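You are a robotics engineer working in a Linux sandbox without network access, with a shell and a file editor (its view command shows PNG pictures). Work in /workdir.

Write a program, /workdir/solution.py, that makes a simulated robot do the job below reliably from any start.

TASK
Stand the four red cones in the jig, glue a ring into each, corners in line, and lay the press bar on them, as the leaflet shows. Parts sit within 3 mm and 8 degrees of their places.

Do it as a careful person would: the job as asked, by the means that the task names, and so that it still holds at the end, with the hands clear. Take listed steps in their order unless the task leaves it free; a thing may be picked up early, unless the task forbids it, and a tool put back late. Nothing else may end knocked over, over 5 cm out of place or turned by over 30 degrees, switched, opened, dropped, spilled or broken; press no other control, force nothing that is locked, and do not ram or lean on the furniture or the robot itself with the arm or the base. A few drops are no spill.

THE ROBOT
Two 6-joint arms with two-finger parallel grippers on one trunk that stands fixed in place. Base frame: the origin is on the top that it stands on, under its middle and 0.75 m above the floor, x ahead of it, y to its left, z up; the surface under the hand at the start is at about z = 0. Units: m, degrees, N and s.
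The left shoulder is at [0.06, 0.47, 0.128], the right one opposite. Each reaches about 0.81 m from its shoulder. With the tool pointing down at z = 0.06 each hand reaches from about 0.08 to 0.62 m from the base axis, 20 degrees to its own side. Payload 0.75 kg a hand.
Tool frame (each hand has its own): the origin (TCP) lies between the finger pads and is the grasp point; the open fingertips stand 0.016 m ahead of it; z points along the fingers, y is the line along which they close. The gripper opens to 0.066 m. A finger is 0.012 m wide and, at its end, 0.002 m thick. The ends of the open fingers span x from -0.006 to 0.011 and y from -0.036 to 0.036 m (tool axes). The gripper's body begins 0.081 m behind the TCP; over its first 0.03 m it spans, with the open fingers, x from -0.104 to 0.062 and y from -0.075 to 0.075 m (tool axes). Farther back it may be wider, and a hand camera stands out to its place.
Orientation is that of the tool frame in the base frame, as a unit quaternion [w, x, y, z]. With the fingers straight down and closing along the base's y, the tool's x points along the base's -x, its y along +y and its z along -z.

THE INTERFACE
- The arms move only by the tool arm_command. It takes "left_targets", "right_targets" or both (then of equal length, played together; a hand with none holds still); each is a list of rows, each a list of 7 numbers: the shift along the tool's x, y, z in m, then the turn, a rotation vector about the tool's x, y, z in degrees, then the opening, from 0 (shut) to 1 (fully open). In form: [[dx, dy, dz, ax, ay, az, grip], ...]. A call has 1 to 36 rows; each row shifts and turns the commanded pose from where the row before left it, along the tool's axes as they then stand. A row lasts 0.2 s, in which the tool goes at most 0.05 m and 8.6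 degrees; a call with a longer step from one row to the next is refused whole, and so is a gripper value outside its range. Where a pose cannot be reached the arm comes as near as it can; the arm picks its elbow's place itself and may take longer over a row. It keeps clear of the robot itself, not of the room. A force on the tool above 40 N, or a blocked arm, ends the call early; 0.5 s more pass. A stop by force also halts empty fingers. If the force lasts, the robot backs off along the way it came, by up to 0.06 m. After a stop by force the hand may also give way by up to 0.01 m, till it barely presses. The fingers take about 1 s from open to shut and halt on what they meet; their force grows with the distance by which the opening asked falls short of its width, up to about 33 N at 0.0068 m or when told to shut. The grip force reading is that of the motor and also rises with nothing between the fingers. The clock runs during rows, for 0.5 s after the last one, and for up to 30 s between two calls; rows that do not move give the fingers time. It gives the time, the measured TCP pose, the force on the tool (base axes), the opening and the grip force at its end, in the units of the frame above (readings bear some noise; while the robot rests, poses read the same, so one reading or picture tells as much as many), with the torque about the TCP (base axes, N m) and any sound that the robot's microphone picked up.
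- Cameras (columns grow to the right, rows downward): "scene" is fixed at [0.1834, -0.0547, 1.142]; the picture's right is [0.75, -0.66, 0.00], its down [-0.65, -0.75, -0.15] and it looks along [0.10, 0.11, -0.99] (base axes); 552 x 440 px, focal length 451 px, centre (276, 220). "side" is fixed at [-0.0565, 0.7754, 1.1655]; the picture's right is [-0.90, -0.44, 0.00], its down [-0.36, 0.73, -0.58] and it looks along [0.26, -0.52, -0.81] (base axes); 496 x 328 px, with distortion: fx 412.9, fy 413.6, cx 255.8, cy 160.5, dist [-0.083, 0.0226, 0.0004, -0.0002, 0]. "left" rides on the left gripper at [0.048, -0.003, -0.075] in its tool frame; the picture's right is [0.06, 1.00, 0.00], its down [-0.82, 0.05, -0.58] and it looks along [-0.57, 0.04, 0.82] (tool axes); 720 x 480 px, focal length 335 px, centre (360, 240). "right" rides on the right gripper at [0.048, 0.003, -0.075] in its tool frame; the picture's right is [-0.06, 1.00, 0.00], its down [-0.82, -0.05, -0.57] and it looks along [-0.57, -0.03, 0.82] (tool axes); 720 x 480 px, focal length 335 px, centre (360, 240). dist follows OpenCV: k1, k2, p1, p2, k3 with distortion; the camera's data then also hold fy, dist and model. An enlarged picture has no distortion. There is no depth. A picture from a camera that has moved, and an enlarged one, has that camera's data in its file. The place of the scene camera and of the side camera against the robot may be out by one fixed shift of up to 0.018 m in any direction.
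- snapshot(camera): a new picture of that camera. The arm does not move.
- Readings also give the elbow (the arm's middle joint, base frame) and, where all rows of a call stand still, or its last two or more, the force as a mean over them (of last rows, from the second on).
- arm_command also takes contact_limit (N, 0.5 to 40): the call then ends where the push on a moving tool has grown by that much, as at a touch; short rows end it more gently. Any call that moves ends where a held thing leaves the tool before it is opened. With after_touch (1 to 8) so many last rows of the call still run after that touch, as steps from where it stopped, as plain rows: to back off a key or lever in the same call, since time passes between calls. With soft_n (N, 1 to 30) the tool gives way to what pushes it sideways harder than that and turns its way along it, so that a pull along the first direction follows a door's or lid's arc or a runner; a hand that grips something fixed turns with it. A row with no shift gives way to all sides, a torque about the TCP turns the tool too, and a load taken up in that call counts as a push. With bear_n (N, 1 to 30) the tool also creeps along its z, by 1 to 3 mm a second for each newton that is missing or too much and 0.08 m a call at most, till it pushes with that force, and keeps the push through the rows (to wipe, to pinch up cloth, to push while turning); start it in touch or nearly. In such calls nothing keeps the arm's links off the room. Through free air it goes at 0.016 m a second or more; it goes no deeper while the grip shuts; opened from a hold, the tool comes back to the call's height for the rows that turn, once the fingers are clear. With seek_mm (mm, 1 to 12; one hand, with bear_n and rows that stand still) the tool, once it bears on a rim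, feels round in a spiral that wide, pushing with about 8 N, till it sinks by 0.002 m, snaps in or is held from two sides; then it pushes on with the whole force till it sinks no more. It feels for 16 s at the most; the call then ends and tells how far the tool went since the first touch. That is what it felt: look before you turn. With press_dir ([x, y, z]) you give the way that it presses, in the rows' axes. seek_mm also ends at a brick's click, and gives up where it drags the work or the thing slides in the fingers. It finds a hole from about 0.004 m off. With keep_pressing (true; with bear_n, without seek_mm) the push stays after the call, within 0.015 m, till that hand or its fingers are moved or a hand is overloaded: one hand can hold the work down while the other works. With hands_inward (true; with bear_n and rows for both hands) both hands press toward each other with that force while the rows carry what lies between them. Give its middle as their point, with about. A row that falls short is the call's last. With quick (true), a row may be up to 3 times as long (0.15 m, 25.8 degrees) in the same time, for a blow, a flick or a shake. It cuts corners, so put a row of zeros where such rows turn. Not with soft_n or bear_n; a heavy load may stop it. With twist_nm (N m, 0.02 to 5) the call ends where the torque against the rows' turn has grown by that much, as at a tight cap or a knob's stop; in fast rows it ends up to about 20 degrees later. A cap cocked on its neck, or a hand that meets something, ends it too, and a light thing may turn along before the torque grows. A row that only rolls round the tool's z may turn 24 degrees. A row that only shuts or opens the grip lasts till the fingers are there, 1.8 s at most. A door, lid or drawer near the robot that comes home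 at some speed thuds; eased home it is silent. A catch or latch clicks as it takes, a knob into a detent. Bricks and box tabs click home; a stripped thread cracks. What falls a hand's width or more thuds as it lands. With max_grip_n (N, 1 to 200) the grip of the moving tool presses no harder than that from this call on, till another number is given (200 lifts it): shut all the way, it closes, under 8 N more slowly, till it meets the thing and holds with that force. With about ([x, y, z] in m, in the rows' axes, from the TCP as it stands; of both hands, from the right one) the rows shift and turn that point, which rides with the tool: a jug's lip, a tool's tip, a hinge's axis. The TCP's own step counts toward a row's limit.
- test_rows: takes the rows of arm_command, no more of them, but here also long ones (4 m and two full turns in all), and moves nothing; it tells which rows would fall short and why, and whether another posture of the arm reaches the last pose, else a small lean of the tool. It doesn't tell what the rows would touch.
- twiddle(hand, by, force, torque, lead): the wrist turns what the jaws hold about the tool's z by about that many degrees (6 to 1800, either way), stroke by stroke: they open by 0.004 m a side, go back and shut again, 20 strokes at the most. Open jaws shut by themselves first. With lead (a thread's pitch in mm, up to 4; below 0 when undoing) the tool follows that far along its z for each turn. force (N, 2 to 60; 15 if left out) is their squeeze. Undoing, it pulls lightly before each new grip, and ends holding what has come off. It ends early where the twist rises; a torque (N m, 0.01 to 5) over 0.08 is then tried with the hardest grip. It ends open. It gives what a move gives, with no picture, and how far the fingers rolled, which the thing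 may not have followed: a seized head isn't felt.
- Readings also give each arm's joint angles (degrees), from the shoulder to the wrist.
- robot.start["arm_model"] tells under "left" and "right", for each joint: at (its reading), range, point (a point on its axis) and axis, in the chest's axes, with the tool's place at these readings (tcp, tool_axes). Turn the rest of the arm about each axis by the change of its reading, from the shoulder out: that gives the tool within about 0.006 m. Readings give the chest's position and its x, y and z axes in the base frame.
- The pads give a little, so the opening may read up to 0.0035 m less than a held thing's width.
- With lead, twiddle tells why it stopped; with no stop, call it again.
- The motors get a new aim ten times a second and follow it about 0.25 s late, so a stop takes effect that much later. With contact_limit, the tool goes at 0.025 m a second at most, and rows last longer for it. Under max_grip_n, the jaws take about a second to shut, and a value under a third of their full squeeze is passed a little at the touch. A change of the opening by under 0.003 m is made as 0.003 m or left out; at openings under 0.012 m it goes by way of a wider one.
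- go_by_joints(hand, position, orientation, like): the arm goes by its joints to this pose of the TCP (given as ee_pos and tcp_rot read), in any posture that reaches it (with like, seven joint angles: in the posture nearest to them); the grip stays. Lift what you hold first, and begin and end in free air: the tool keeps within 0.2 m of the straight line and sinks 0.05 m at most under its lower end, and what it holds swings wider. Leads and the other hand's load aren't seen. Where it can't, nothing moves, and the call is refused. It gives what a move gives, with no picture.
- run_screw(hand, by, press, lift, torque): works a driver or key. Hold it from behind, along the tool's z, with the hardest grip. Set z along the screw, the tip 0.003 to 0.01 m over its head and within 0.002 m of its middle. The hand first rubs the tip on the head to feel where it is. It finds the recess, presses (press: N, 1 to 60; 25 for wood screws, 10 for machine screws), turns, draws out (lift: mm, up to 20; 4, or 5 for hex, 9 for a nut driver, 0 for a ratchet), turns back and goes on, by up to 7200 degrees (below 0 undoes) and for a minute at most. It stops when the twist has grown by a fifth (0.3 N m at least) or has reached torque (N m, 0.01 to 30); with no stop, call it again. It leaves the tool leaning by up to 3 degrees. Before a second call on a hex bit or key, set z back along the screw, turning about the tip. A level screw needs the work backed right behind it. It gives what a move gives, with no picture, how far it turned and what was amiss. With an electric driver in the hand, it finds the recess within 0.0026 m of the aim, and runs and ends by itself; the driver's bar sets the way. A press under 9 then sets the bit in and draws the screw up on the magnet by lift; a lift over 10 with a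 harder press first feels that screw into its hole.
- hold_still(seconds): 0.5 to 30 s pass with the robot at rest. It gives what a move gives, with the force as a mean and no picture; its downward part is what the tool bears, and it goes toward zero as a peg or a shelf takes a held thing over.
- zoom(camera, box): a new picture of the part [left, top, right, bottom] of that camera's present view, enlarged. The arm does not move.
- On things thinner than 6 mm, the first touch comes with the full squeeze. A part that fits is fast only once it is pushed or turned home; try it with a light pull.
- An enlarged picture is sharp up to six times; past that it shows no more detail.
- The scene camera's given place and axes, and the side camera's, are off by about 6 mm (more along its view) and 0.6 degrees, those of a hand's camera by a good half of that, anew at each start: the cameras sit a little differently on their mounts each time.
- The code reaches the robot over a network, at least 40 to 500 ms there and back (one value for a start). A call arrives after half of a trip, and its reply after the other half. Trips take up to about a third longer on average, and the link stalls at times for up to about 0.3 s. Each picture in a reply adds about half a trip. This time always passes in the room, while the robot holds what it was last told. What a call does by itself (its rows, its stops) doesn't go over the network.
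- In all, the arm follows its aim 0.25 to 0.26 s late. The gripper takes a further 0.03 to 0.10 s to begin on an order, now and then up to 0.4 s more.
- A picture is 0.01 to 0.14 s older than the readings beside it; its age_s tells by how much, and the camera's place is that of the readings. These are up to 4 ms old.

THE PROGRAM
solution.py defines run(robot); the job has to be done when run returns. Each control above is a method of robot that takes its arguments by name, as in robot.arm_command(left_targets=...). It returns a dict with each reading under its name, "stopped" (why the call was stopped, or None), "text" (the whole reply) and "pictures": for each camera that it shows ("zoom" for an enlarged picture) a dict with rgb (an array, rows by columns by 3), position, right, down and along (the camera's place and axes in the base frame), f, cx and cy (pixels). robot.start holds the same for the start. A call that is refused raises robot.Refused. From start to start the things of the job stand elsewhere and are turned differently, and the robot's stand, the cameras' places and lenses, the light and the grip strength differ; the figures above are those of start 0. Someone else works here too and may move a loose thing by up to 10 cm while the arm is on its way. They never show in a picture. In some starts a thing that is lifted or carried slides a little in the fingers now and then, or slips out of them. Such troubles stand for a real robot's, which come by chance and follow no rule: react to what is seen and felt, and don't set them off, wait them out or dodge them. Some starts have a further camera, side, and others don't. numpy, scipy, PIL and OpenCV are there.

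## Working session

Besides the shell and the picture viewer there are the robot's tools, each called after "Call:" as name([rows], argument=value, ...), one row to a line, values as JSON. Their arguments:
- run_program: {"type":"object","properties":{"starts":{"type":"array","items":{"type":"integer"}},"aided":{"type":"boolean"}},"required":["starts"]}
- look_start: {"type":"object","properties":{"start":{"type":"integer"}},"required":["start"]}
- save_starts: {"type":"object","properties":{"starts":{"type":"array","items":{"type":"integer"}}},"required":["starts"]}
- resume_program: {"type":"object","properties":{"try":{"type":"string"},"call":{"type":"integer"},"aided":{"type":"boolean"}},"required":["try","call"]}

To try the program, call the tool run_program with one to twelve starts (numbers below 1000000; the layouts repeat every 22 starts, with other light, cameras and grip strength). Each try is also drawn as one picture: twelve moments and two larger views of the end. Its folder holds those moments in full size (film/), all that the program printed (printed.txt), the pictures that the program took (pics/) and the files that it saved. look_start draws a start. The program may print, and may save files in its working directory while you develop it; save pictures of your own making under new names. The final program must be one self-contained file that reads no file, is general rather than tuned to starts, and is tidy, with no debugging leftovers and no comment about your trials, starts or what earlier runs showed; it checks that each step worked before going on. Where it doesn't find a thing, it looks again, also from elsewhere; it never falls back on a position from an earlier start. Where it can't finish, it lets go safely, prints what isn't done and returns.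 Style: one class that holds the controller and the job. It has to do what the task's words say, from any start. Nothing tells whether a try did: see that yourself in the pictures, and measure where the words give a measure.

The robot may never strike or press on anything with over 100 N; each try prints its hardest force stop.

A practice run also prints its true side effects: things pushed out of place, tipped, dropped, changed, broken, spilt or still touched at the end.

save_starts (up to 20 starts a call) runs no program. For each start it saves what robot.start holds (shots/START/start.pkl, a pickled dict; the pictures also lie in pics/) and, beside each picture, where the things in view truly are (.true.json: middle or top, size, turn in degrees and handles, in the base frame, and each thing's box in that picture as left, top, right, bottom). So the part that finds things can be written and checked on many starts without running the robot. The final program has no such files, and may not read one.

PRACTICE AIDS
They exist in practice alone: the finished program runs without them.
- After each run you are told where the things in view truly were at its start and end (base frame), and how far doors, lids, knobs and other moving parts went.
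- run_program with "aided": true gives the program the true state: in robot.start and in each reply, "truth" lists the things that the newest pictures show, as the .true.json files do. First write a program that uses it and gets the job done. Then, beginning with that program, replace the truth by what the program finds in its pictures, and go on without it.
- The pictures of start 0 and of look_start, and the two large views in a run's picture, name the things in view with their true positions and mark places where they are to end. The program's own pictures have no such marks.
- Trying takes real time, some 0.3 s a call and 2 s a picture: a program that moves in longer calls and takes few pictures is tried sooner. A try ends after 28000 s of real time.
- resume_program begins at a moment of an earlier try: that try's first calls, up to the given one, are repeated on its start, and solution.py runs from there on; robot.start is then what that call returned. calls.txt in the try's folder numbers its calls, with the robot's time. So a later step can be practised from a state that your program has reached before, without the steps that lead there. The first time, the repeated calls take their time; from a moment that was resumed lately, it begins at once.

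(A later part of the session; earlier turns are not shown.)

Call:
run_program(starts=[140,141,142,143,144,145,146,147,148,149,150,151])

```text
start 140: the program ran to its end; ended at 663 s after 344 calls; force stops 0; side effects: none; picture: runs/087_start140/film.png
truly, at the start (base frame, m): red cone middle [0.27, 0.284, 0.018], turned 95.0 degrees; cream ring middle [0.05, -0.282, 0.008], turned 156.0 degrees; red cone middle [0.27, 0.396, 0.018], turned 86.0 degrees; cream ring middle [0.186, -0.378, 0.008], turned 74.0 degrees; red cone middle [0.4, 0.286, 0.018], turned 84.0 degrees; cream ring middle [0.083, -0.131, 0.008], turned 151.0 degrees; red cone middle [0.4, 0.394, 0.018], turned 93.0 degrees; cream ring middle [0.522, -0.343, 0.008], turned 0.0 degrees; press bar middle [0.409, -0.02, 0.024], turned -99.0 degrees; gel glue bottle middle [0.364, -0.342, 0.054], turned -78.0 degrees; brown roof middle [0.323, 0.756, 0.05], turned -60.0 degrees; grey battlement middle [0.228, 0.775, 0.029], turned -90.0 degrees
truly, at the end (base frame, m): red cone middle [0.283, 0.12, 0.067], turned 90.0 degrees; cream ring middle [0.283, -0.18, 0.109], turned 150.0 degrees; red cone middle [0.283, 0.02, 0.067], turned -30.0 degrees; cream ring middle [0.283, -0.08, 0.109], turned 150.0 degrees; red cone middle [0.283, -0.08, 0.067], turned -30.0 degrees; cream ring middle [0.283, 0.02, 0.109], turned 90.0 degrees; red cone middle [0.283, -0.18, 0.067], turned 30.0 degrees; cream ring middle [0.283, 0.12, 0.109], turned 30.0 degrees; press bar middle [0.282, -0.031, 0.141], turned -90.0 degrees; gel glue bottle middle [0.368, -0.339, 0.054], turned -78.0 degrees

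start 141: the program ran to its end; ended at 689 s after 325 calls; force stops 0; side effects: none; picture: runs/087_start141/film.png
truly, at the start (base frame, m): red cone middle [0.22, 0.234, 0.018], turned 95.0 degrees; cream ring middle [0.066, -0.149, 0.008], turned -115.0 degrees; red cone middle [0.22, 0.346, 0.018], turned 86.0 degrees; cream ring middle [0.466, -0.49, 0.008], turned 99.0 degrees; red cone middle [0.35, 0.236, 0.018], turned 84.0 degrees; cream ring middle [0.302, -0.534, 0.008], turned 170.0 degrees; red cone middle [0.35, 0.344, 0.018], turned 93.0 degrees; cream ring middle [0.289, -0.391, 0.008], turned -11.0 degrees; press bar middle [0.342, -0.057, 0.024], turned -83.0 degrees; gel glue bottle middle [0.382, -0.362, 0.054], turned -117.0 degrees; brown roof middle [0.273, 0.706, 0.05], turned -60.0 degrees
truly, at the end (base frame, m): red cone middle [0.233, 0.07, 0.067], turned 90.0 degrees; cream ring middle [0.234, -0.23, 0.109], turned -149.0 degrees; red cone middle [0.233, -0.13, 0.067], turned -30.0 degrees; cream ring middle [0.233, 0.07, 0.109], turned 90.0 degrees; red cone middle [0.233, -0.03, 0.067], turned -30.0 degrees; cream ring middle [0.233, -0.03, 0.109], turned -150.0 degrees; red cone middle [0.233, -0.23, 0.067], turned 30.0 degrees; cream ring middle [0.233, -0.13, 0.109], turned -30.0 degrees; press bar middle [0.233, -0.081, 0.141], turned -90.0 degrees; gel glue bottle middle [0.383, -0.364, 0.054], turned -118.0 degrees; brown roof middle [0.273, 0.706, 0.05], turned -60.0 degrees

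start 142: the program ran to its end; ended at 624 s after 322 calls; force stops 0; side effects: none; picture: runs/087_start142/film.png
truly, at the start (base frame, m): red cone middle [0.27, 0.284, 0.018], turned 95.0 degrees; cream ring middle [0.171, -0.193, 0.008], turned 38.0 degrees; red cone middle [0.27, 0.396, 0.018], turned 86.0 degrees; cream ring middle [0.167, -0.361, 0.008], turned 169.0 degrees; red cone middle [0.4, 0.286, 0.018], turned 84.0 degrees; cream ring middle [0.265, -0.348, 0.008], turned 116.0 degrees; red cone middle [0.4, 0.394, 0.018], turned 93.0 degrees; cream ring middle [0.2, -0.513, 0.008], turned -111.0 degrees; press bar middle [0.385, -0.014, 0.024], turned -91.0 degrees; gel glue bottle middle [0.404, -0.346, 0.054], turned -104.0 degrees; brown roof middle [0.323, 0.756, 0.05], turned -60.0 degrees
truly, at the end (base frame, m): red cone middle [0.283, 0.12, 0.067], turned 90.0 degrees; cream ring middle [0.283, 0.022, 0.109], turned 30.0 degrees; red cone middle [0.283, 0.02, 0.067], turned -30.0 degrees; cream ring middle [0.283, -0.08, 0.109], turned -150.0 degrees; red cone middle [0.283, -0.08, 0.067], turned -30.0 degrees; cream ring middle [0.283, 0.12, 0.109], turned 90.0 degrees; red cone middle [0.283, -0.18, 0.067], turned 30.0 degrees; cream ring middle [0.283, -0.181, 0.109], turned -30.0 degrees; press bar middle [0.284, -0.03, 0.142], turned -90.0 degrees; gel glue bottle middle [0.405, -0.346, 0.054], turned -103.0 degrees

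start 143: the program ran to its end; ended at 738 s after 343 calls; force stops 0; side effects: none; picture: runs/087_start143/film.png
truly, at the start (base frame, m): red cone middle [0.27, 0.284, 0.018], turned 95.0 degrees; cream ring middle [0.175, 0.004, 0.008], turned -75.0 degrees; red cone middle [0.27, 0.396, 0.018], turned 86.0 degrees; cream ring middle [0.283, -0.444, 0.008], turned 128.0 degrees; red cone middle [0.4, 0.286, 0.018], turned 84.0 degrees; cream ring middle [0.434, -0.365, 0.008], turned 8.0 degrees; red cone middle [0.4, 0.394, 0.018], turned 93.0 degrees; cream ring middle [0.228, -0.336, 0.008], turned 105.0 degrees; press bar middle [0.398, -0.008, 0.024], turned -96.0 degrees; gel glue bottle middle [0.356, -0.274, 0.054], turned -108.0 degrees; brown roof middle [0.323, 0.756, 0.05], turned -60.0 degrees
truly, at the end (base frame, m): red cone middle [0.283, 0.12, 0.067], turned 90.0 degrees; cream ring middle [0.284, -0.18, 0.109], turned 150.0 degrees; red cone middle [0.283, -0.08, 0.067], turned -30.0 degrees; cream ring middle [0.282, 0.02, 0.109], turned 149.0 degrees; red cone middle [0.283, 0.02, 0.067], turned -30.0 degrees; cream ring middle [0.283, 0.12, 0.109], turned -30.0 degrees; red cone middle [0.283, -0.18, 0.067], turned 30.0 degrees; cream ring middle [0.283, -0.08, 0.109], turned 90.0 degrees; press bar middle [0.284, -0.031, 0.141], turned -90.0 degrees; gel glue bottle middle [0.358, -0.268, 0.054], turned -108.0 degrees

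start 144: the program ran to its end; ended at 813 s after 354 calls; force stops 0; side effects: none; picture: runs/087_start144/film.png
truly, at the start (base frame, m): red cone middle [0.22, 0.234, 0.018], turned 95.0 degrees; cream ring middle [0.082, -0.233, 0.008], turned -175.0 degrees; red cone middle [0.22, 0.346, 0.018], turned 86.0 degrees; cream ring middle [0.213, -0.491, 0.008], turned 170.0 degrees; red cone middle [0.35, 0.236, 0.018], turned 84.0 degrees; cream ring middle [0.322, -0.376, 0.008], turned 120.0 degrees; red cone middle [0.35, 0.344, 0.018], turned 93.0 degrees; cream ring middle [0.433, -0.465, 0.008], turned 38.0 degrees; press bar middle [0.348, -0.058, 0.024], turned -91.0 degrees; gel glue bottle middle [0.476, -0.293, 0.054], turned -106.0 degrees; brown roof middle [0.273, 0.706, 0.05], turned -60.0 degrees
truly, at the end (base frame, m): red cone middle [0.233, 0.07, 0.067], turned 90.0 degrees; cream ring middle [0.233, -0.23, 0.109], turned 150.0 degrees; red cone middle [0.233, -0.03, 0.067], turned -30.0 degrees; cream ring middle [0.233, -0.13, 0.109], turned -90.0 degrees; red cone middle [0.233, -0.13, 0.067], turned -30.0 degrees; cream ring middle [0.233, -0.03, 0.109], turned 151.0 degrees; red cone middle [0.233, -0.23, 0.067], turned 30.0 degrees; cream ring middle [0.232, 0.07, 0.109], turned 90.0 degrees; press bar middle [0.234, -0.08, 0.141], turned -90.0 degrees; brown roof middle [0.273, 0.706, 0.05], turned -60.0 degrees; gel glue bottle middle [0.476, -0.293, 0.054], turned -123.0 degrees

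start 145: the program ran to its end; ended at 682 s after 331 calls; force stops 0; side effects: none; picture: runs/087_start145/film.png
truly, at the start (base frame, m): red cone middle [0.27, 0.234, 0.018], turned 95.0 degrees; cream ring middle [0.182, -0.126, 0.008], turned -28.0 degrees; red cone middle [0.27, 0.346, 0.018], turned 86.0 degrees; cream ring middle [0.244, -0.487, 0.008], turned 3.0 degrees; red cone middle [0.4, 0.236, 0.018], turned 84.0 degrees; cream ring middle [0.161, -0.285, 0.008], turned 155.0 degrees; red cone middle [0.4, 0.344, 0.018], turned 93.0 degrees; cream ring middle [0.314, -0.377, 0.008], turned -70.0 degrees; press bar middle [0.437, -0.079, 0.024], turned -88.0 degrees; gel glue bottle middle [0.409, -0.396, 0.054], turned -80.0 degrees
truly, at the end (base frame, m): red cone middle [0.283, 0.07, 0.067], turned 90.0 degrees; cream ring middle [0.282, -0.23, 0.109], turned -92.0 degrees; red cone middle [0.283, -0.03, 0.067], turned -30.0 degrees; cream ring middle [0.283, 0.07, 0.109], turned -30.0 degrees; red cone middle [0.283, -0.13, 0.067], turned -30.0 degrees; cream ring middle [0.283, -0.13, 0.109], turned 89.0 degrees; red cone middle [0.283, -0.23, 0.067], turned 30.0 degrees; cream ring middle [0.283, -0.03, 0.109], turned -30.0 degrees; press bar middle [0.283, -0.081, 0.141], turned -90.0 degrees; gel glue bottle middle [0.408, -0.39, 0.054], turned -80.0 degrees

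start 146: the program ran to its end; ended at 719 s after 338 calls; force stops 0; side effects: none; picture: runs/087_start146/film.png
truly, at the start (base frame, m): red cone middle [0.22, 0.234, 0.018], turned 95.0 degrees; cream ring middle [0.134, -0.154, 0.008], turned 19.0 degrees; red cone middle [0.22, 0.346, 0.018], turned 86.0 degrees; cream ring middle [0.298, -0.474, 0.008], turned -156.0 degrees; red cone middle [0.35, 0.236, 0.018], turned 84.0 degrees; cream ring middle [0.4, -0.43, 0.008], turned 87.0 degrees; red cone middle [0.35, 0.344, 0.018], turned 93.0 degrees; cream ring middle [0.296, -0.349, 0.008], turned 35.0 degrees; press bar middle [0.333, -0.058, 0.024], turned -89.0 degrees; gel glue bottle middle [0.405, -0.304, 0.054], turned -96.0 degrees; brown roof middle [0.273, 0.706, 0.05], turned -60.0 degrees
truly, at the end (base frame, m): red cone middle [0.233, 0.07, 0.067], turned 90.0 degrees; cream ring middle [0.233, -0.23, 0.109], turned -90.0 degrees; red cone middle [0.233, -0.03, 0.067], turned -30.0 degrees; cream ring middle [0.233, -0.029, 0.109], turned -150.0 degrees; red cone middle [0.233, -0.13, 0.067], turned -30.0 degrees; cream ring middle [0.233, 0.07, 0.109], turned -90.0 degrees; red cone middle [0.233, -0.23, 0.067], turned 30.0 degrees; cream ring middle [0.233, -0.13, 0.109], turned 30.0 degrees; press bar middle [0.233, -0.079, 0.141], turned -90.0 degrees; gel glue bottle middle [0.408, -0.305, 0.054], turned -90.0 degrees

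start 147: the program ran to its end; ended at 725 s after 341 calls; force stops 0; side effects: none; picture: runs/087_start147/film.png
truly, at the start (base frame, m): red cone middle [0.22, 0.334, 0.018], turned 95.0 degrees; cream ring middle [0.216, -0.335, 0.008], turned -80.0 degrees; red cone middle [0.22, 0.446, 0.018], turned 86.0 degrees; cream ring middle [0.02, -0.318, 0.008], turned -59.0 degrees; red cone middle [0.35, 0.336, 0.018], turned 84.0 degrees; cream ring middle [0.125, -0.12, 0.008], turned -112.0 degrees; red cone middle [0.35, 0.444, 0.018], turned 93.0 degrees; cream ring middle [0.41, -0.443, 0.008], turned -89.0 degrees; press bar middle [0.359, 0.036, 0.024], turned -91.0 degrees; gel glue bottle middle [0.372, -0.248, 0.054], turned -70.0 degrees; leaflet middle [0.55, 0.056, 0.133], turned -96.0 degrees
truly, at the end (base frame, m): red cone middle [0.233, 0.17, 0.067], turned 90.0 degrees; cream ring middle [0.233, 0.07, 0.109], turned -89.0 degrees; red cone middle [0.233, -0.03, 0.067], turned -30.0 degrees; cream ring middle [0.233, -0.13, 0.109], turned 90.0 degrees; red cone middle [0.233, 0.07, 0.067], turned -30.0 degrees; cream ring middle [0.232, -0.029, 0.109], turned -148.0 degrees; red cone middle [0.233, -0.13, 0.067], turned -30.0 degrees; cream ring middle [0.233, 0.17, 0.109], turned -29.0 degrees; press bar middle [0.234, 0.021, 0.142], turned -90.0 degrees; gel glue bottle middle [0.376, -0.247, 0.054], turned -69.0 degrees

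start 148: the program ran to its end; ended at 643 s after 325 calls; force stops 0; side effects: none; picture: runs/087_start148/film.png
truly, at the start (base frame, m): red cone middle [0.27, 0.284, 0.018], turned 95.0 degrees; cream ring middle [0.27, -0.391, 0.008], turned -177.0 degrees; red cone middle [0.27, 0.396, 0.018], turned 86.0 degrees; cream ring middle [0.076, -0.324, 0.008], turned -23.0 degrees; red cone middle [0.4, 0.286, 0.018], turned 84.0 degrees; cream ring middle [0.426, -0.339, 0.008], turned -100.0 degrees; red cone middle [0.4, 0.394, 0.018], turned 93.0 degrees; cream ring middle [0.373, -0.535, 0.008], turned -29.0 degrees; press bar middle [0.403, -0.01, 0.024], turned 99.0 degrees; gel glue bottle middle [0.347, -0.366, 0.054], turned -127.0 degrees
truly, at the end (base frame, m): red cone middle [0.283, 0.12, 0.067], turned 90.0 degrees; cream ring middle [0.283, -0.079, 0.109], turned -151.0 degrees; red cone middle [0.283, 0.02, 0.067], turned -30.0 degrees; cream ring middle [0.283, -0.18, 0.109], turned -29.0 degrees; red cone middle [0.283, -0.08, 0.067], turned -30.0 degrees; cream ring middle [0.283, 0.12, 0.109], turned -150.0 degrees; red cone middle [0.283, -0.18, 0.067], turned 30.0 degrees; cream ring middle [0.283, 0.018, 0.11], turned 30.0 degrees; press bar middle [0.284, -0.031, 0.143], turned 90.0 degrees; gel glue bottle middle [0.348, -0.364, 0.054], turned -116.0 degrees

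start 149: the program ran to its end; ended at 637 s after 349 calls; force stops 0; side effects: none; picture: runs/087_start149/film.png
truly, at the start (base frame, m): red cone middle [0.27, 0.284, 0.018], turned 95.0 degrees; cream ring middle [0.321, -0.366, 0.008], turned -118.0 degrees; red cone middle [0.27, 0.396, 0.018], turned 86.0 degrees; cream ring middle [0.332, -0.507, 0.008], turned 37.0 degrees; red cone middle [0.4, 0.286, 0.018], turned 84.0 degrees; cream ring middle [0.532, -0.336, 0.008], turned -104.0 degrees; red cone middle [0.4, 0.394, 0.018], turned 93.0 degrees; cream ring middle [0.165, -0.218, 0.008], turned -7.0 degrees; press bar middle [0.4, -0.009, 0.024], turned -91.0 degrees; gel glue bottle middle [0.44, -0.28, 0.054], turned -89.0 degrees; brown roof middle [0.323, 0.756, 0.05], turned -60.0 degrees
truly, at the end (base frame, m): red cone middle [0.283, 0.12, 0.067], turned 90.0 degrees; cream ring middle [0.282, 0.12, 0.109], turned -151.0 degrees; red cone middle [0.283, -0.08, 0.067], turned -30.0 degrees; cream ring middle [0.283, 0.02, 0.109], turned 90.0 degrees; red cone middle [0.283, 0.02, 0.067], turned -30.0 degrees; cream ring middle [0.283, -0.08, 0.109], turned -90.0 degrees; red cone middle [0.283, -0.18, 0.067], turned -30.0 degrees; cream ring middle [0.284, -0.18, 0.109], turned -90.0 degrees; press bar middle [0.283, -0.031, 0.141], turned -90.0 degrees; gel glue bottle middle [0.443, -0.28, 0.054], turned -88.0 degrees

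start 150: the program ran to its end; ended at 768 s after 332 calls; force stops 0; side effects: none; picture: runs/087_start150/film.png
truly, at the start (base frame, m): red cone middle [0.17, 0.234, 0.018], turned 95.0 degrees; cream ring middle [0.266, -0.38, 0.008], turned 164.0 degrees; red cone middle [0.17, 0.346, 0.018], turned 86.0 degrees; cream ring middle [0.182, -0.615, 0.008], turned 75.0 degrees; red cone middle [0.3, 0.236, 0.018], turned 84.0 degrees; cream ring middle [0.073, -0.135, 0.008], turned -108.0 degrees; red cone middle [0.3, 0.344, 0.018], turned 93.0 degrees; cream ring middle [0.014, -0.328, 0.008], turned -163.0 degrees; press bar middle [0.314, -0.072, 0.024], turned -92.0 degrees; gel glue bottle middle [0.337, -0.369, 0.054], turned -99.0 degrees; leaflet middle [0.503, -0.162, 0.133], turned -96.0 degrees
truly, at the end (base frame, m): red cone middle [0.183, 0.07, 0.067], turned -90.0 degrees; cream ring middle [0.183, 0.07, 0.109], turned -150.0 degrees; red cone middle [0.183, -0.03, 0.067], turned -30.0 degrees; cream ring middle [0.183, -0.029, 0.109], turned 89.0 degrees; red cone middle [0.183, -0.13, 0.067], turned -30.0 degrees; cream ring middle [0.183, -0.13, 0.109], turned 150.0 degrees; red cone middle [0.183, -0.23, 0.067], turned -30.0 degrees; cream ring middle [0.183, -0.23, 0.109], turned 150.0 degrees; press bar middle [0.183, -0.08, 0.141], turned -90.0 degrees; gel glue bottle middle [0.338, -0.37, 0.054], turned -99.0 degrees; brown roof middle [0.223, 0.706, 0.05], turned -60.0 degrees

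start 151: the program ran to its end; ended at 726 s after 385 calls; force stops 0; side effects: none; picture: runs/087_start151/film.png
truly, at the start (base frame, m): red cone middle [0.27, 0.284, 0.018], turned 95.0 degrees; cream ring middle [0.1, -0.276, 0.008], turned -127.0 degrees; red cone middle [0.27, 0.396, 0.018], turned 86.0 degrees; cream ring middle [0.113, -0.034, 0.008], turned 179.0 degrees; red cone middle [0.4, 0.286, 0.018], turned 84.0 degrees; cream ring middle [0.571, -0.301, 0.008], turned -8.0 degrees; red cone middle [0.4, 0.394, 0.018], turned 93.0 degrees; cream ring middle [0.414, -0.491, 0.008], turned 25.0 degrees; press bar middle [0.406, -0.03, 0.024], turned -96.0 degrees; gel glue bottle middle [0.363, -0.322, 0.054], turned -107.0 degrees
truly, at the end (base frame, m): red cone middle [0.283, 0.12, 0.067], turned 90.0 degrees; cream ring middle [0.283, 0.02, 0.109], turned 150.0 degrees; red cone middle [0.283, -0.08, 0.067], turned -30.0 degrees; cream ring middle [0.283, -0.08, 0.109], turned -150.0 degrees; red cone middle [0.283, 0.02, 0.067], turned -30.0 degrees; cream ring middle [0.283, -0.18, 0.109], turned 91.0 degrees; red cone middle [0.283, -0.18, 0.067], turned -30.0 degrees; cream ring middle [0.283, 0.12, 0.109], turned 90.0 degrees; press bar middle [0.282, -0.03, 0.141], turned -90.0 degrees; gel glue bottle middle [0.365, -0.324, 0.054], turned -107.0 degrees
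```

View /workdir/runs/087_start148/film.png

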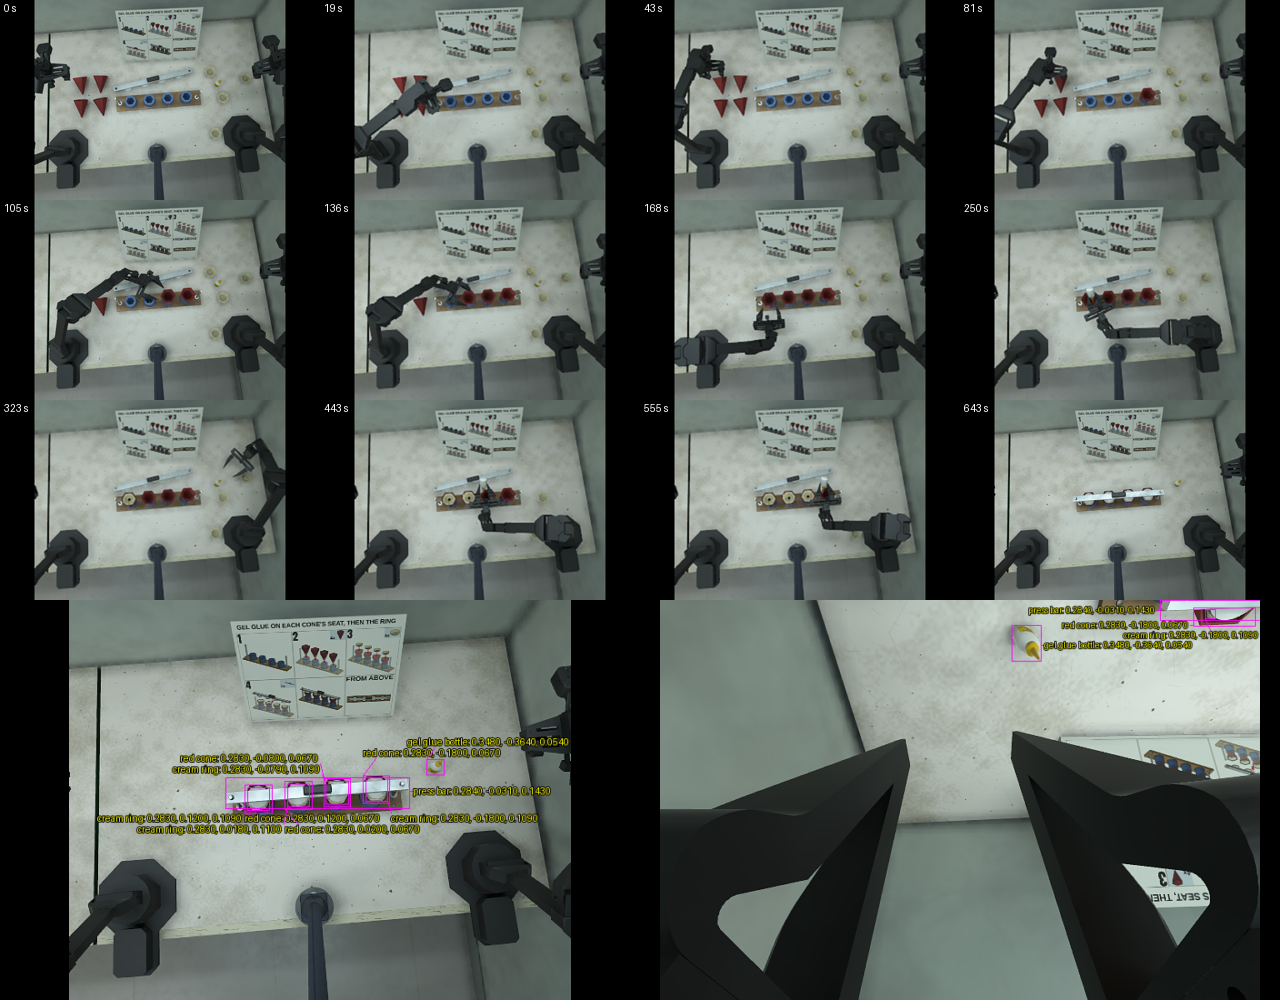

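View /workdir/runs/087_start151/film.png

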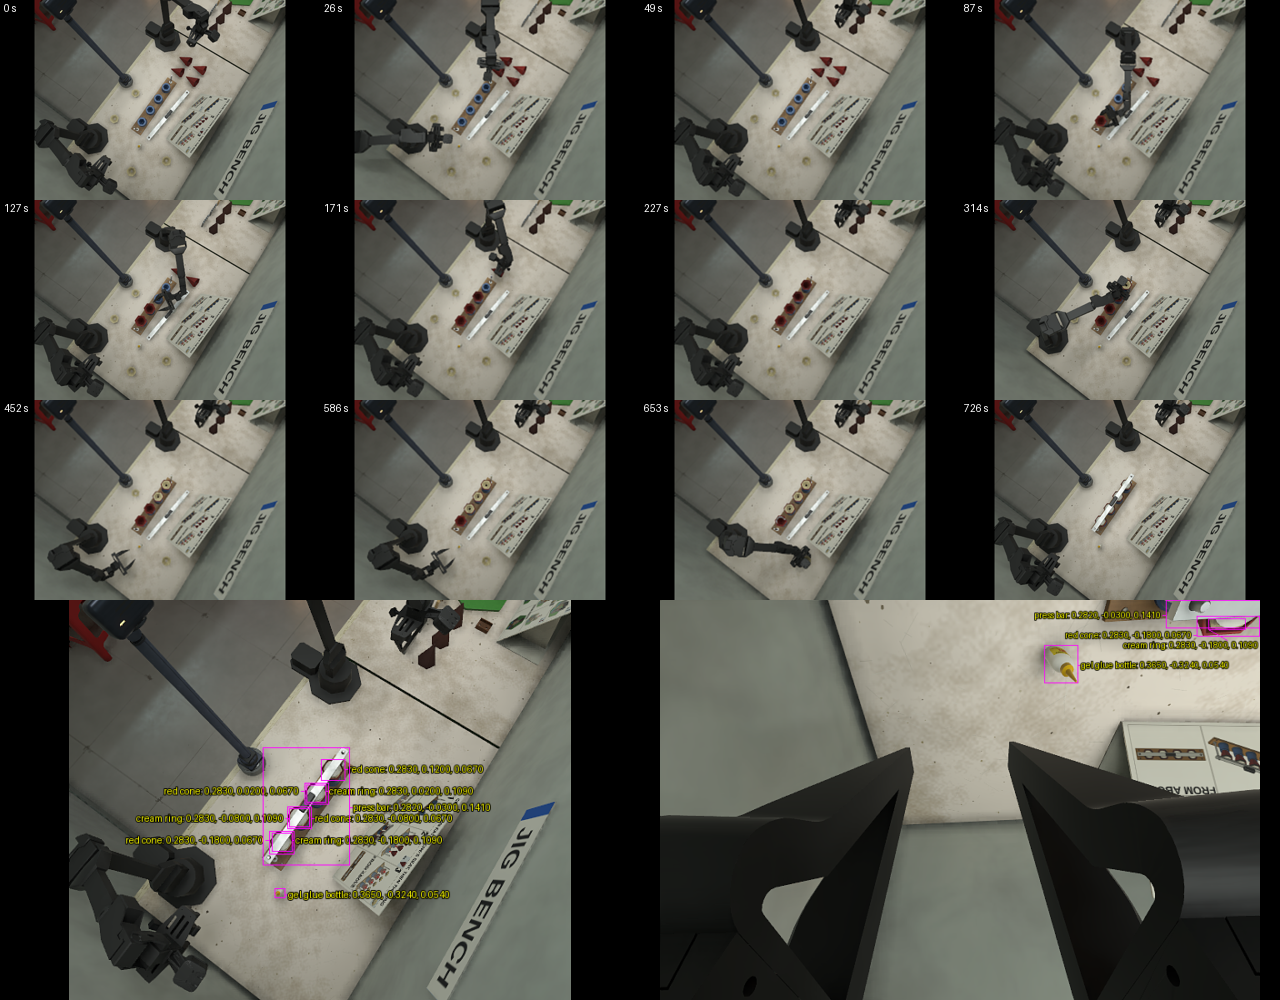

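```bash
cd /workdir; md5sum solution.py; cat src/*.py | md5sum; cat runs/087_start*/printed.txt | sort | uniq -c; python3 - <<'E'
import re
for s in (129, 151):
    d = f'runs/{"086" if s < 140 else "087"}_start{s}/calls.txt'
    rows = [l.split() for l in open(d)]
    t = [float(r[1]) for r in rows]
    print(s, len(rows), 'calls per 50 s:', [sum(a <= x < a + 50 for x in t) for a in range(0, 750, 50)])
E
```

```text
856c4d4d270ddec3a87228d4e213fbb5  solution.py
856c4d4d270ddec3a87228d4e213fbb5  -
129 344 calls per 50 s: [44, 36, 38, 14, 22, 26, 23, 25, 23, 14, 22, 33, 24, 0, 0]
151 385 calls per 50 s: [45, 40, 34, 37, 10, 26, 21, 19, 24, 22, 26, 10, 20, 28, 23]
```

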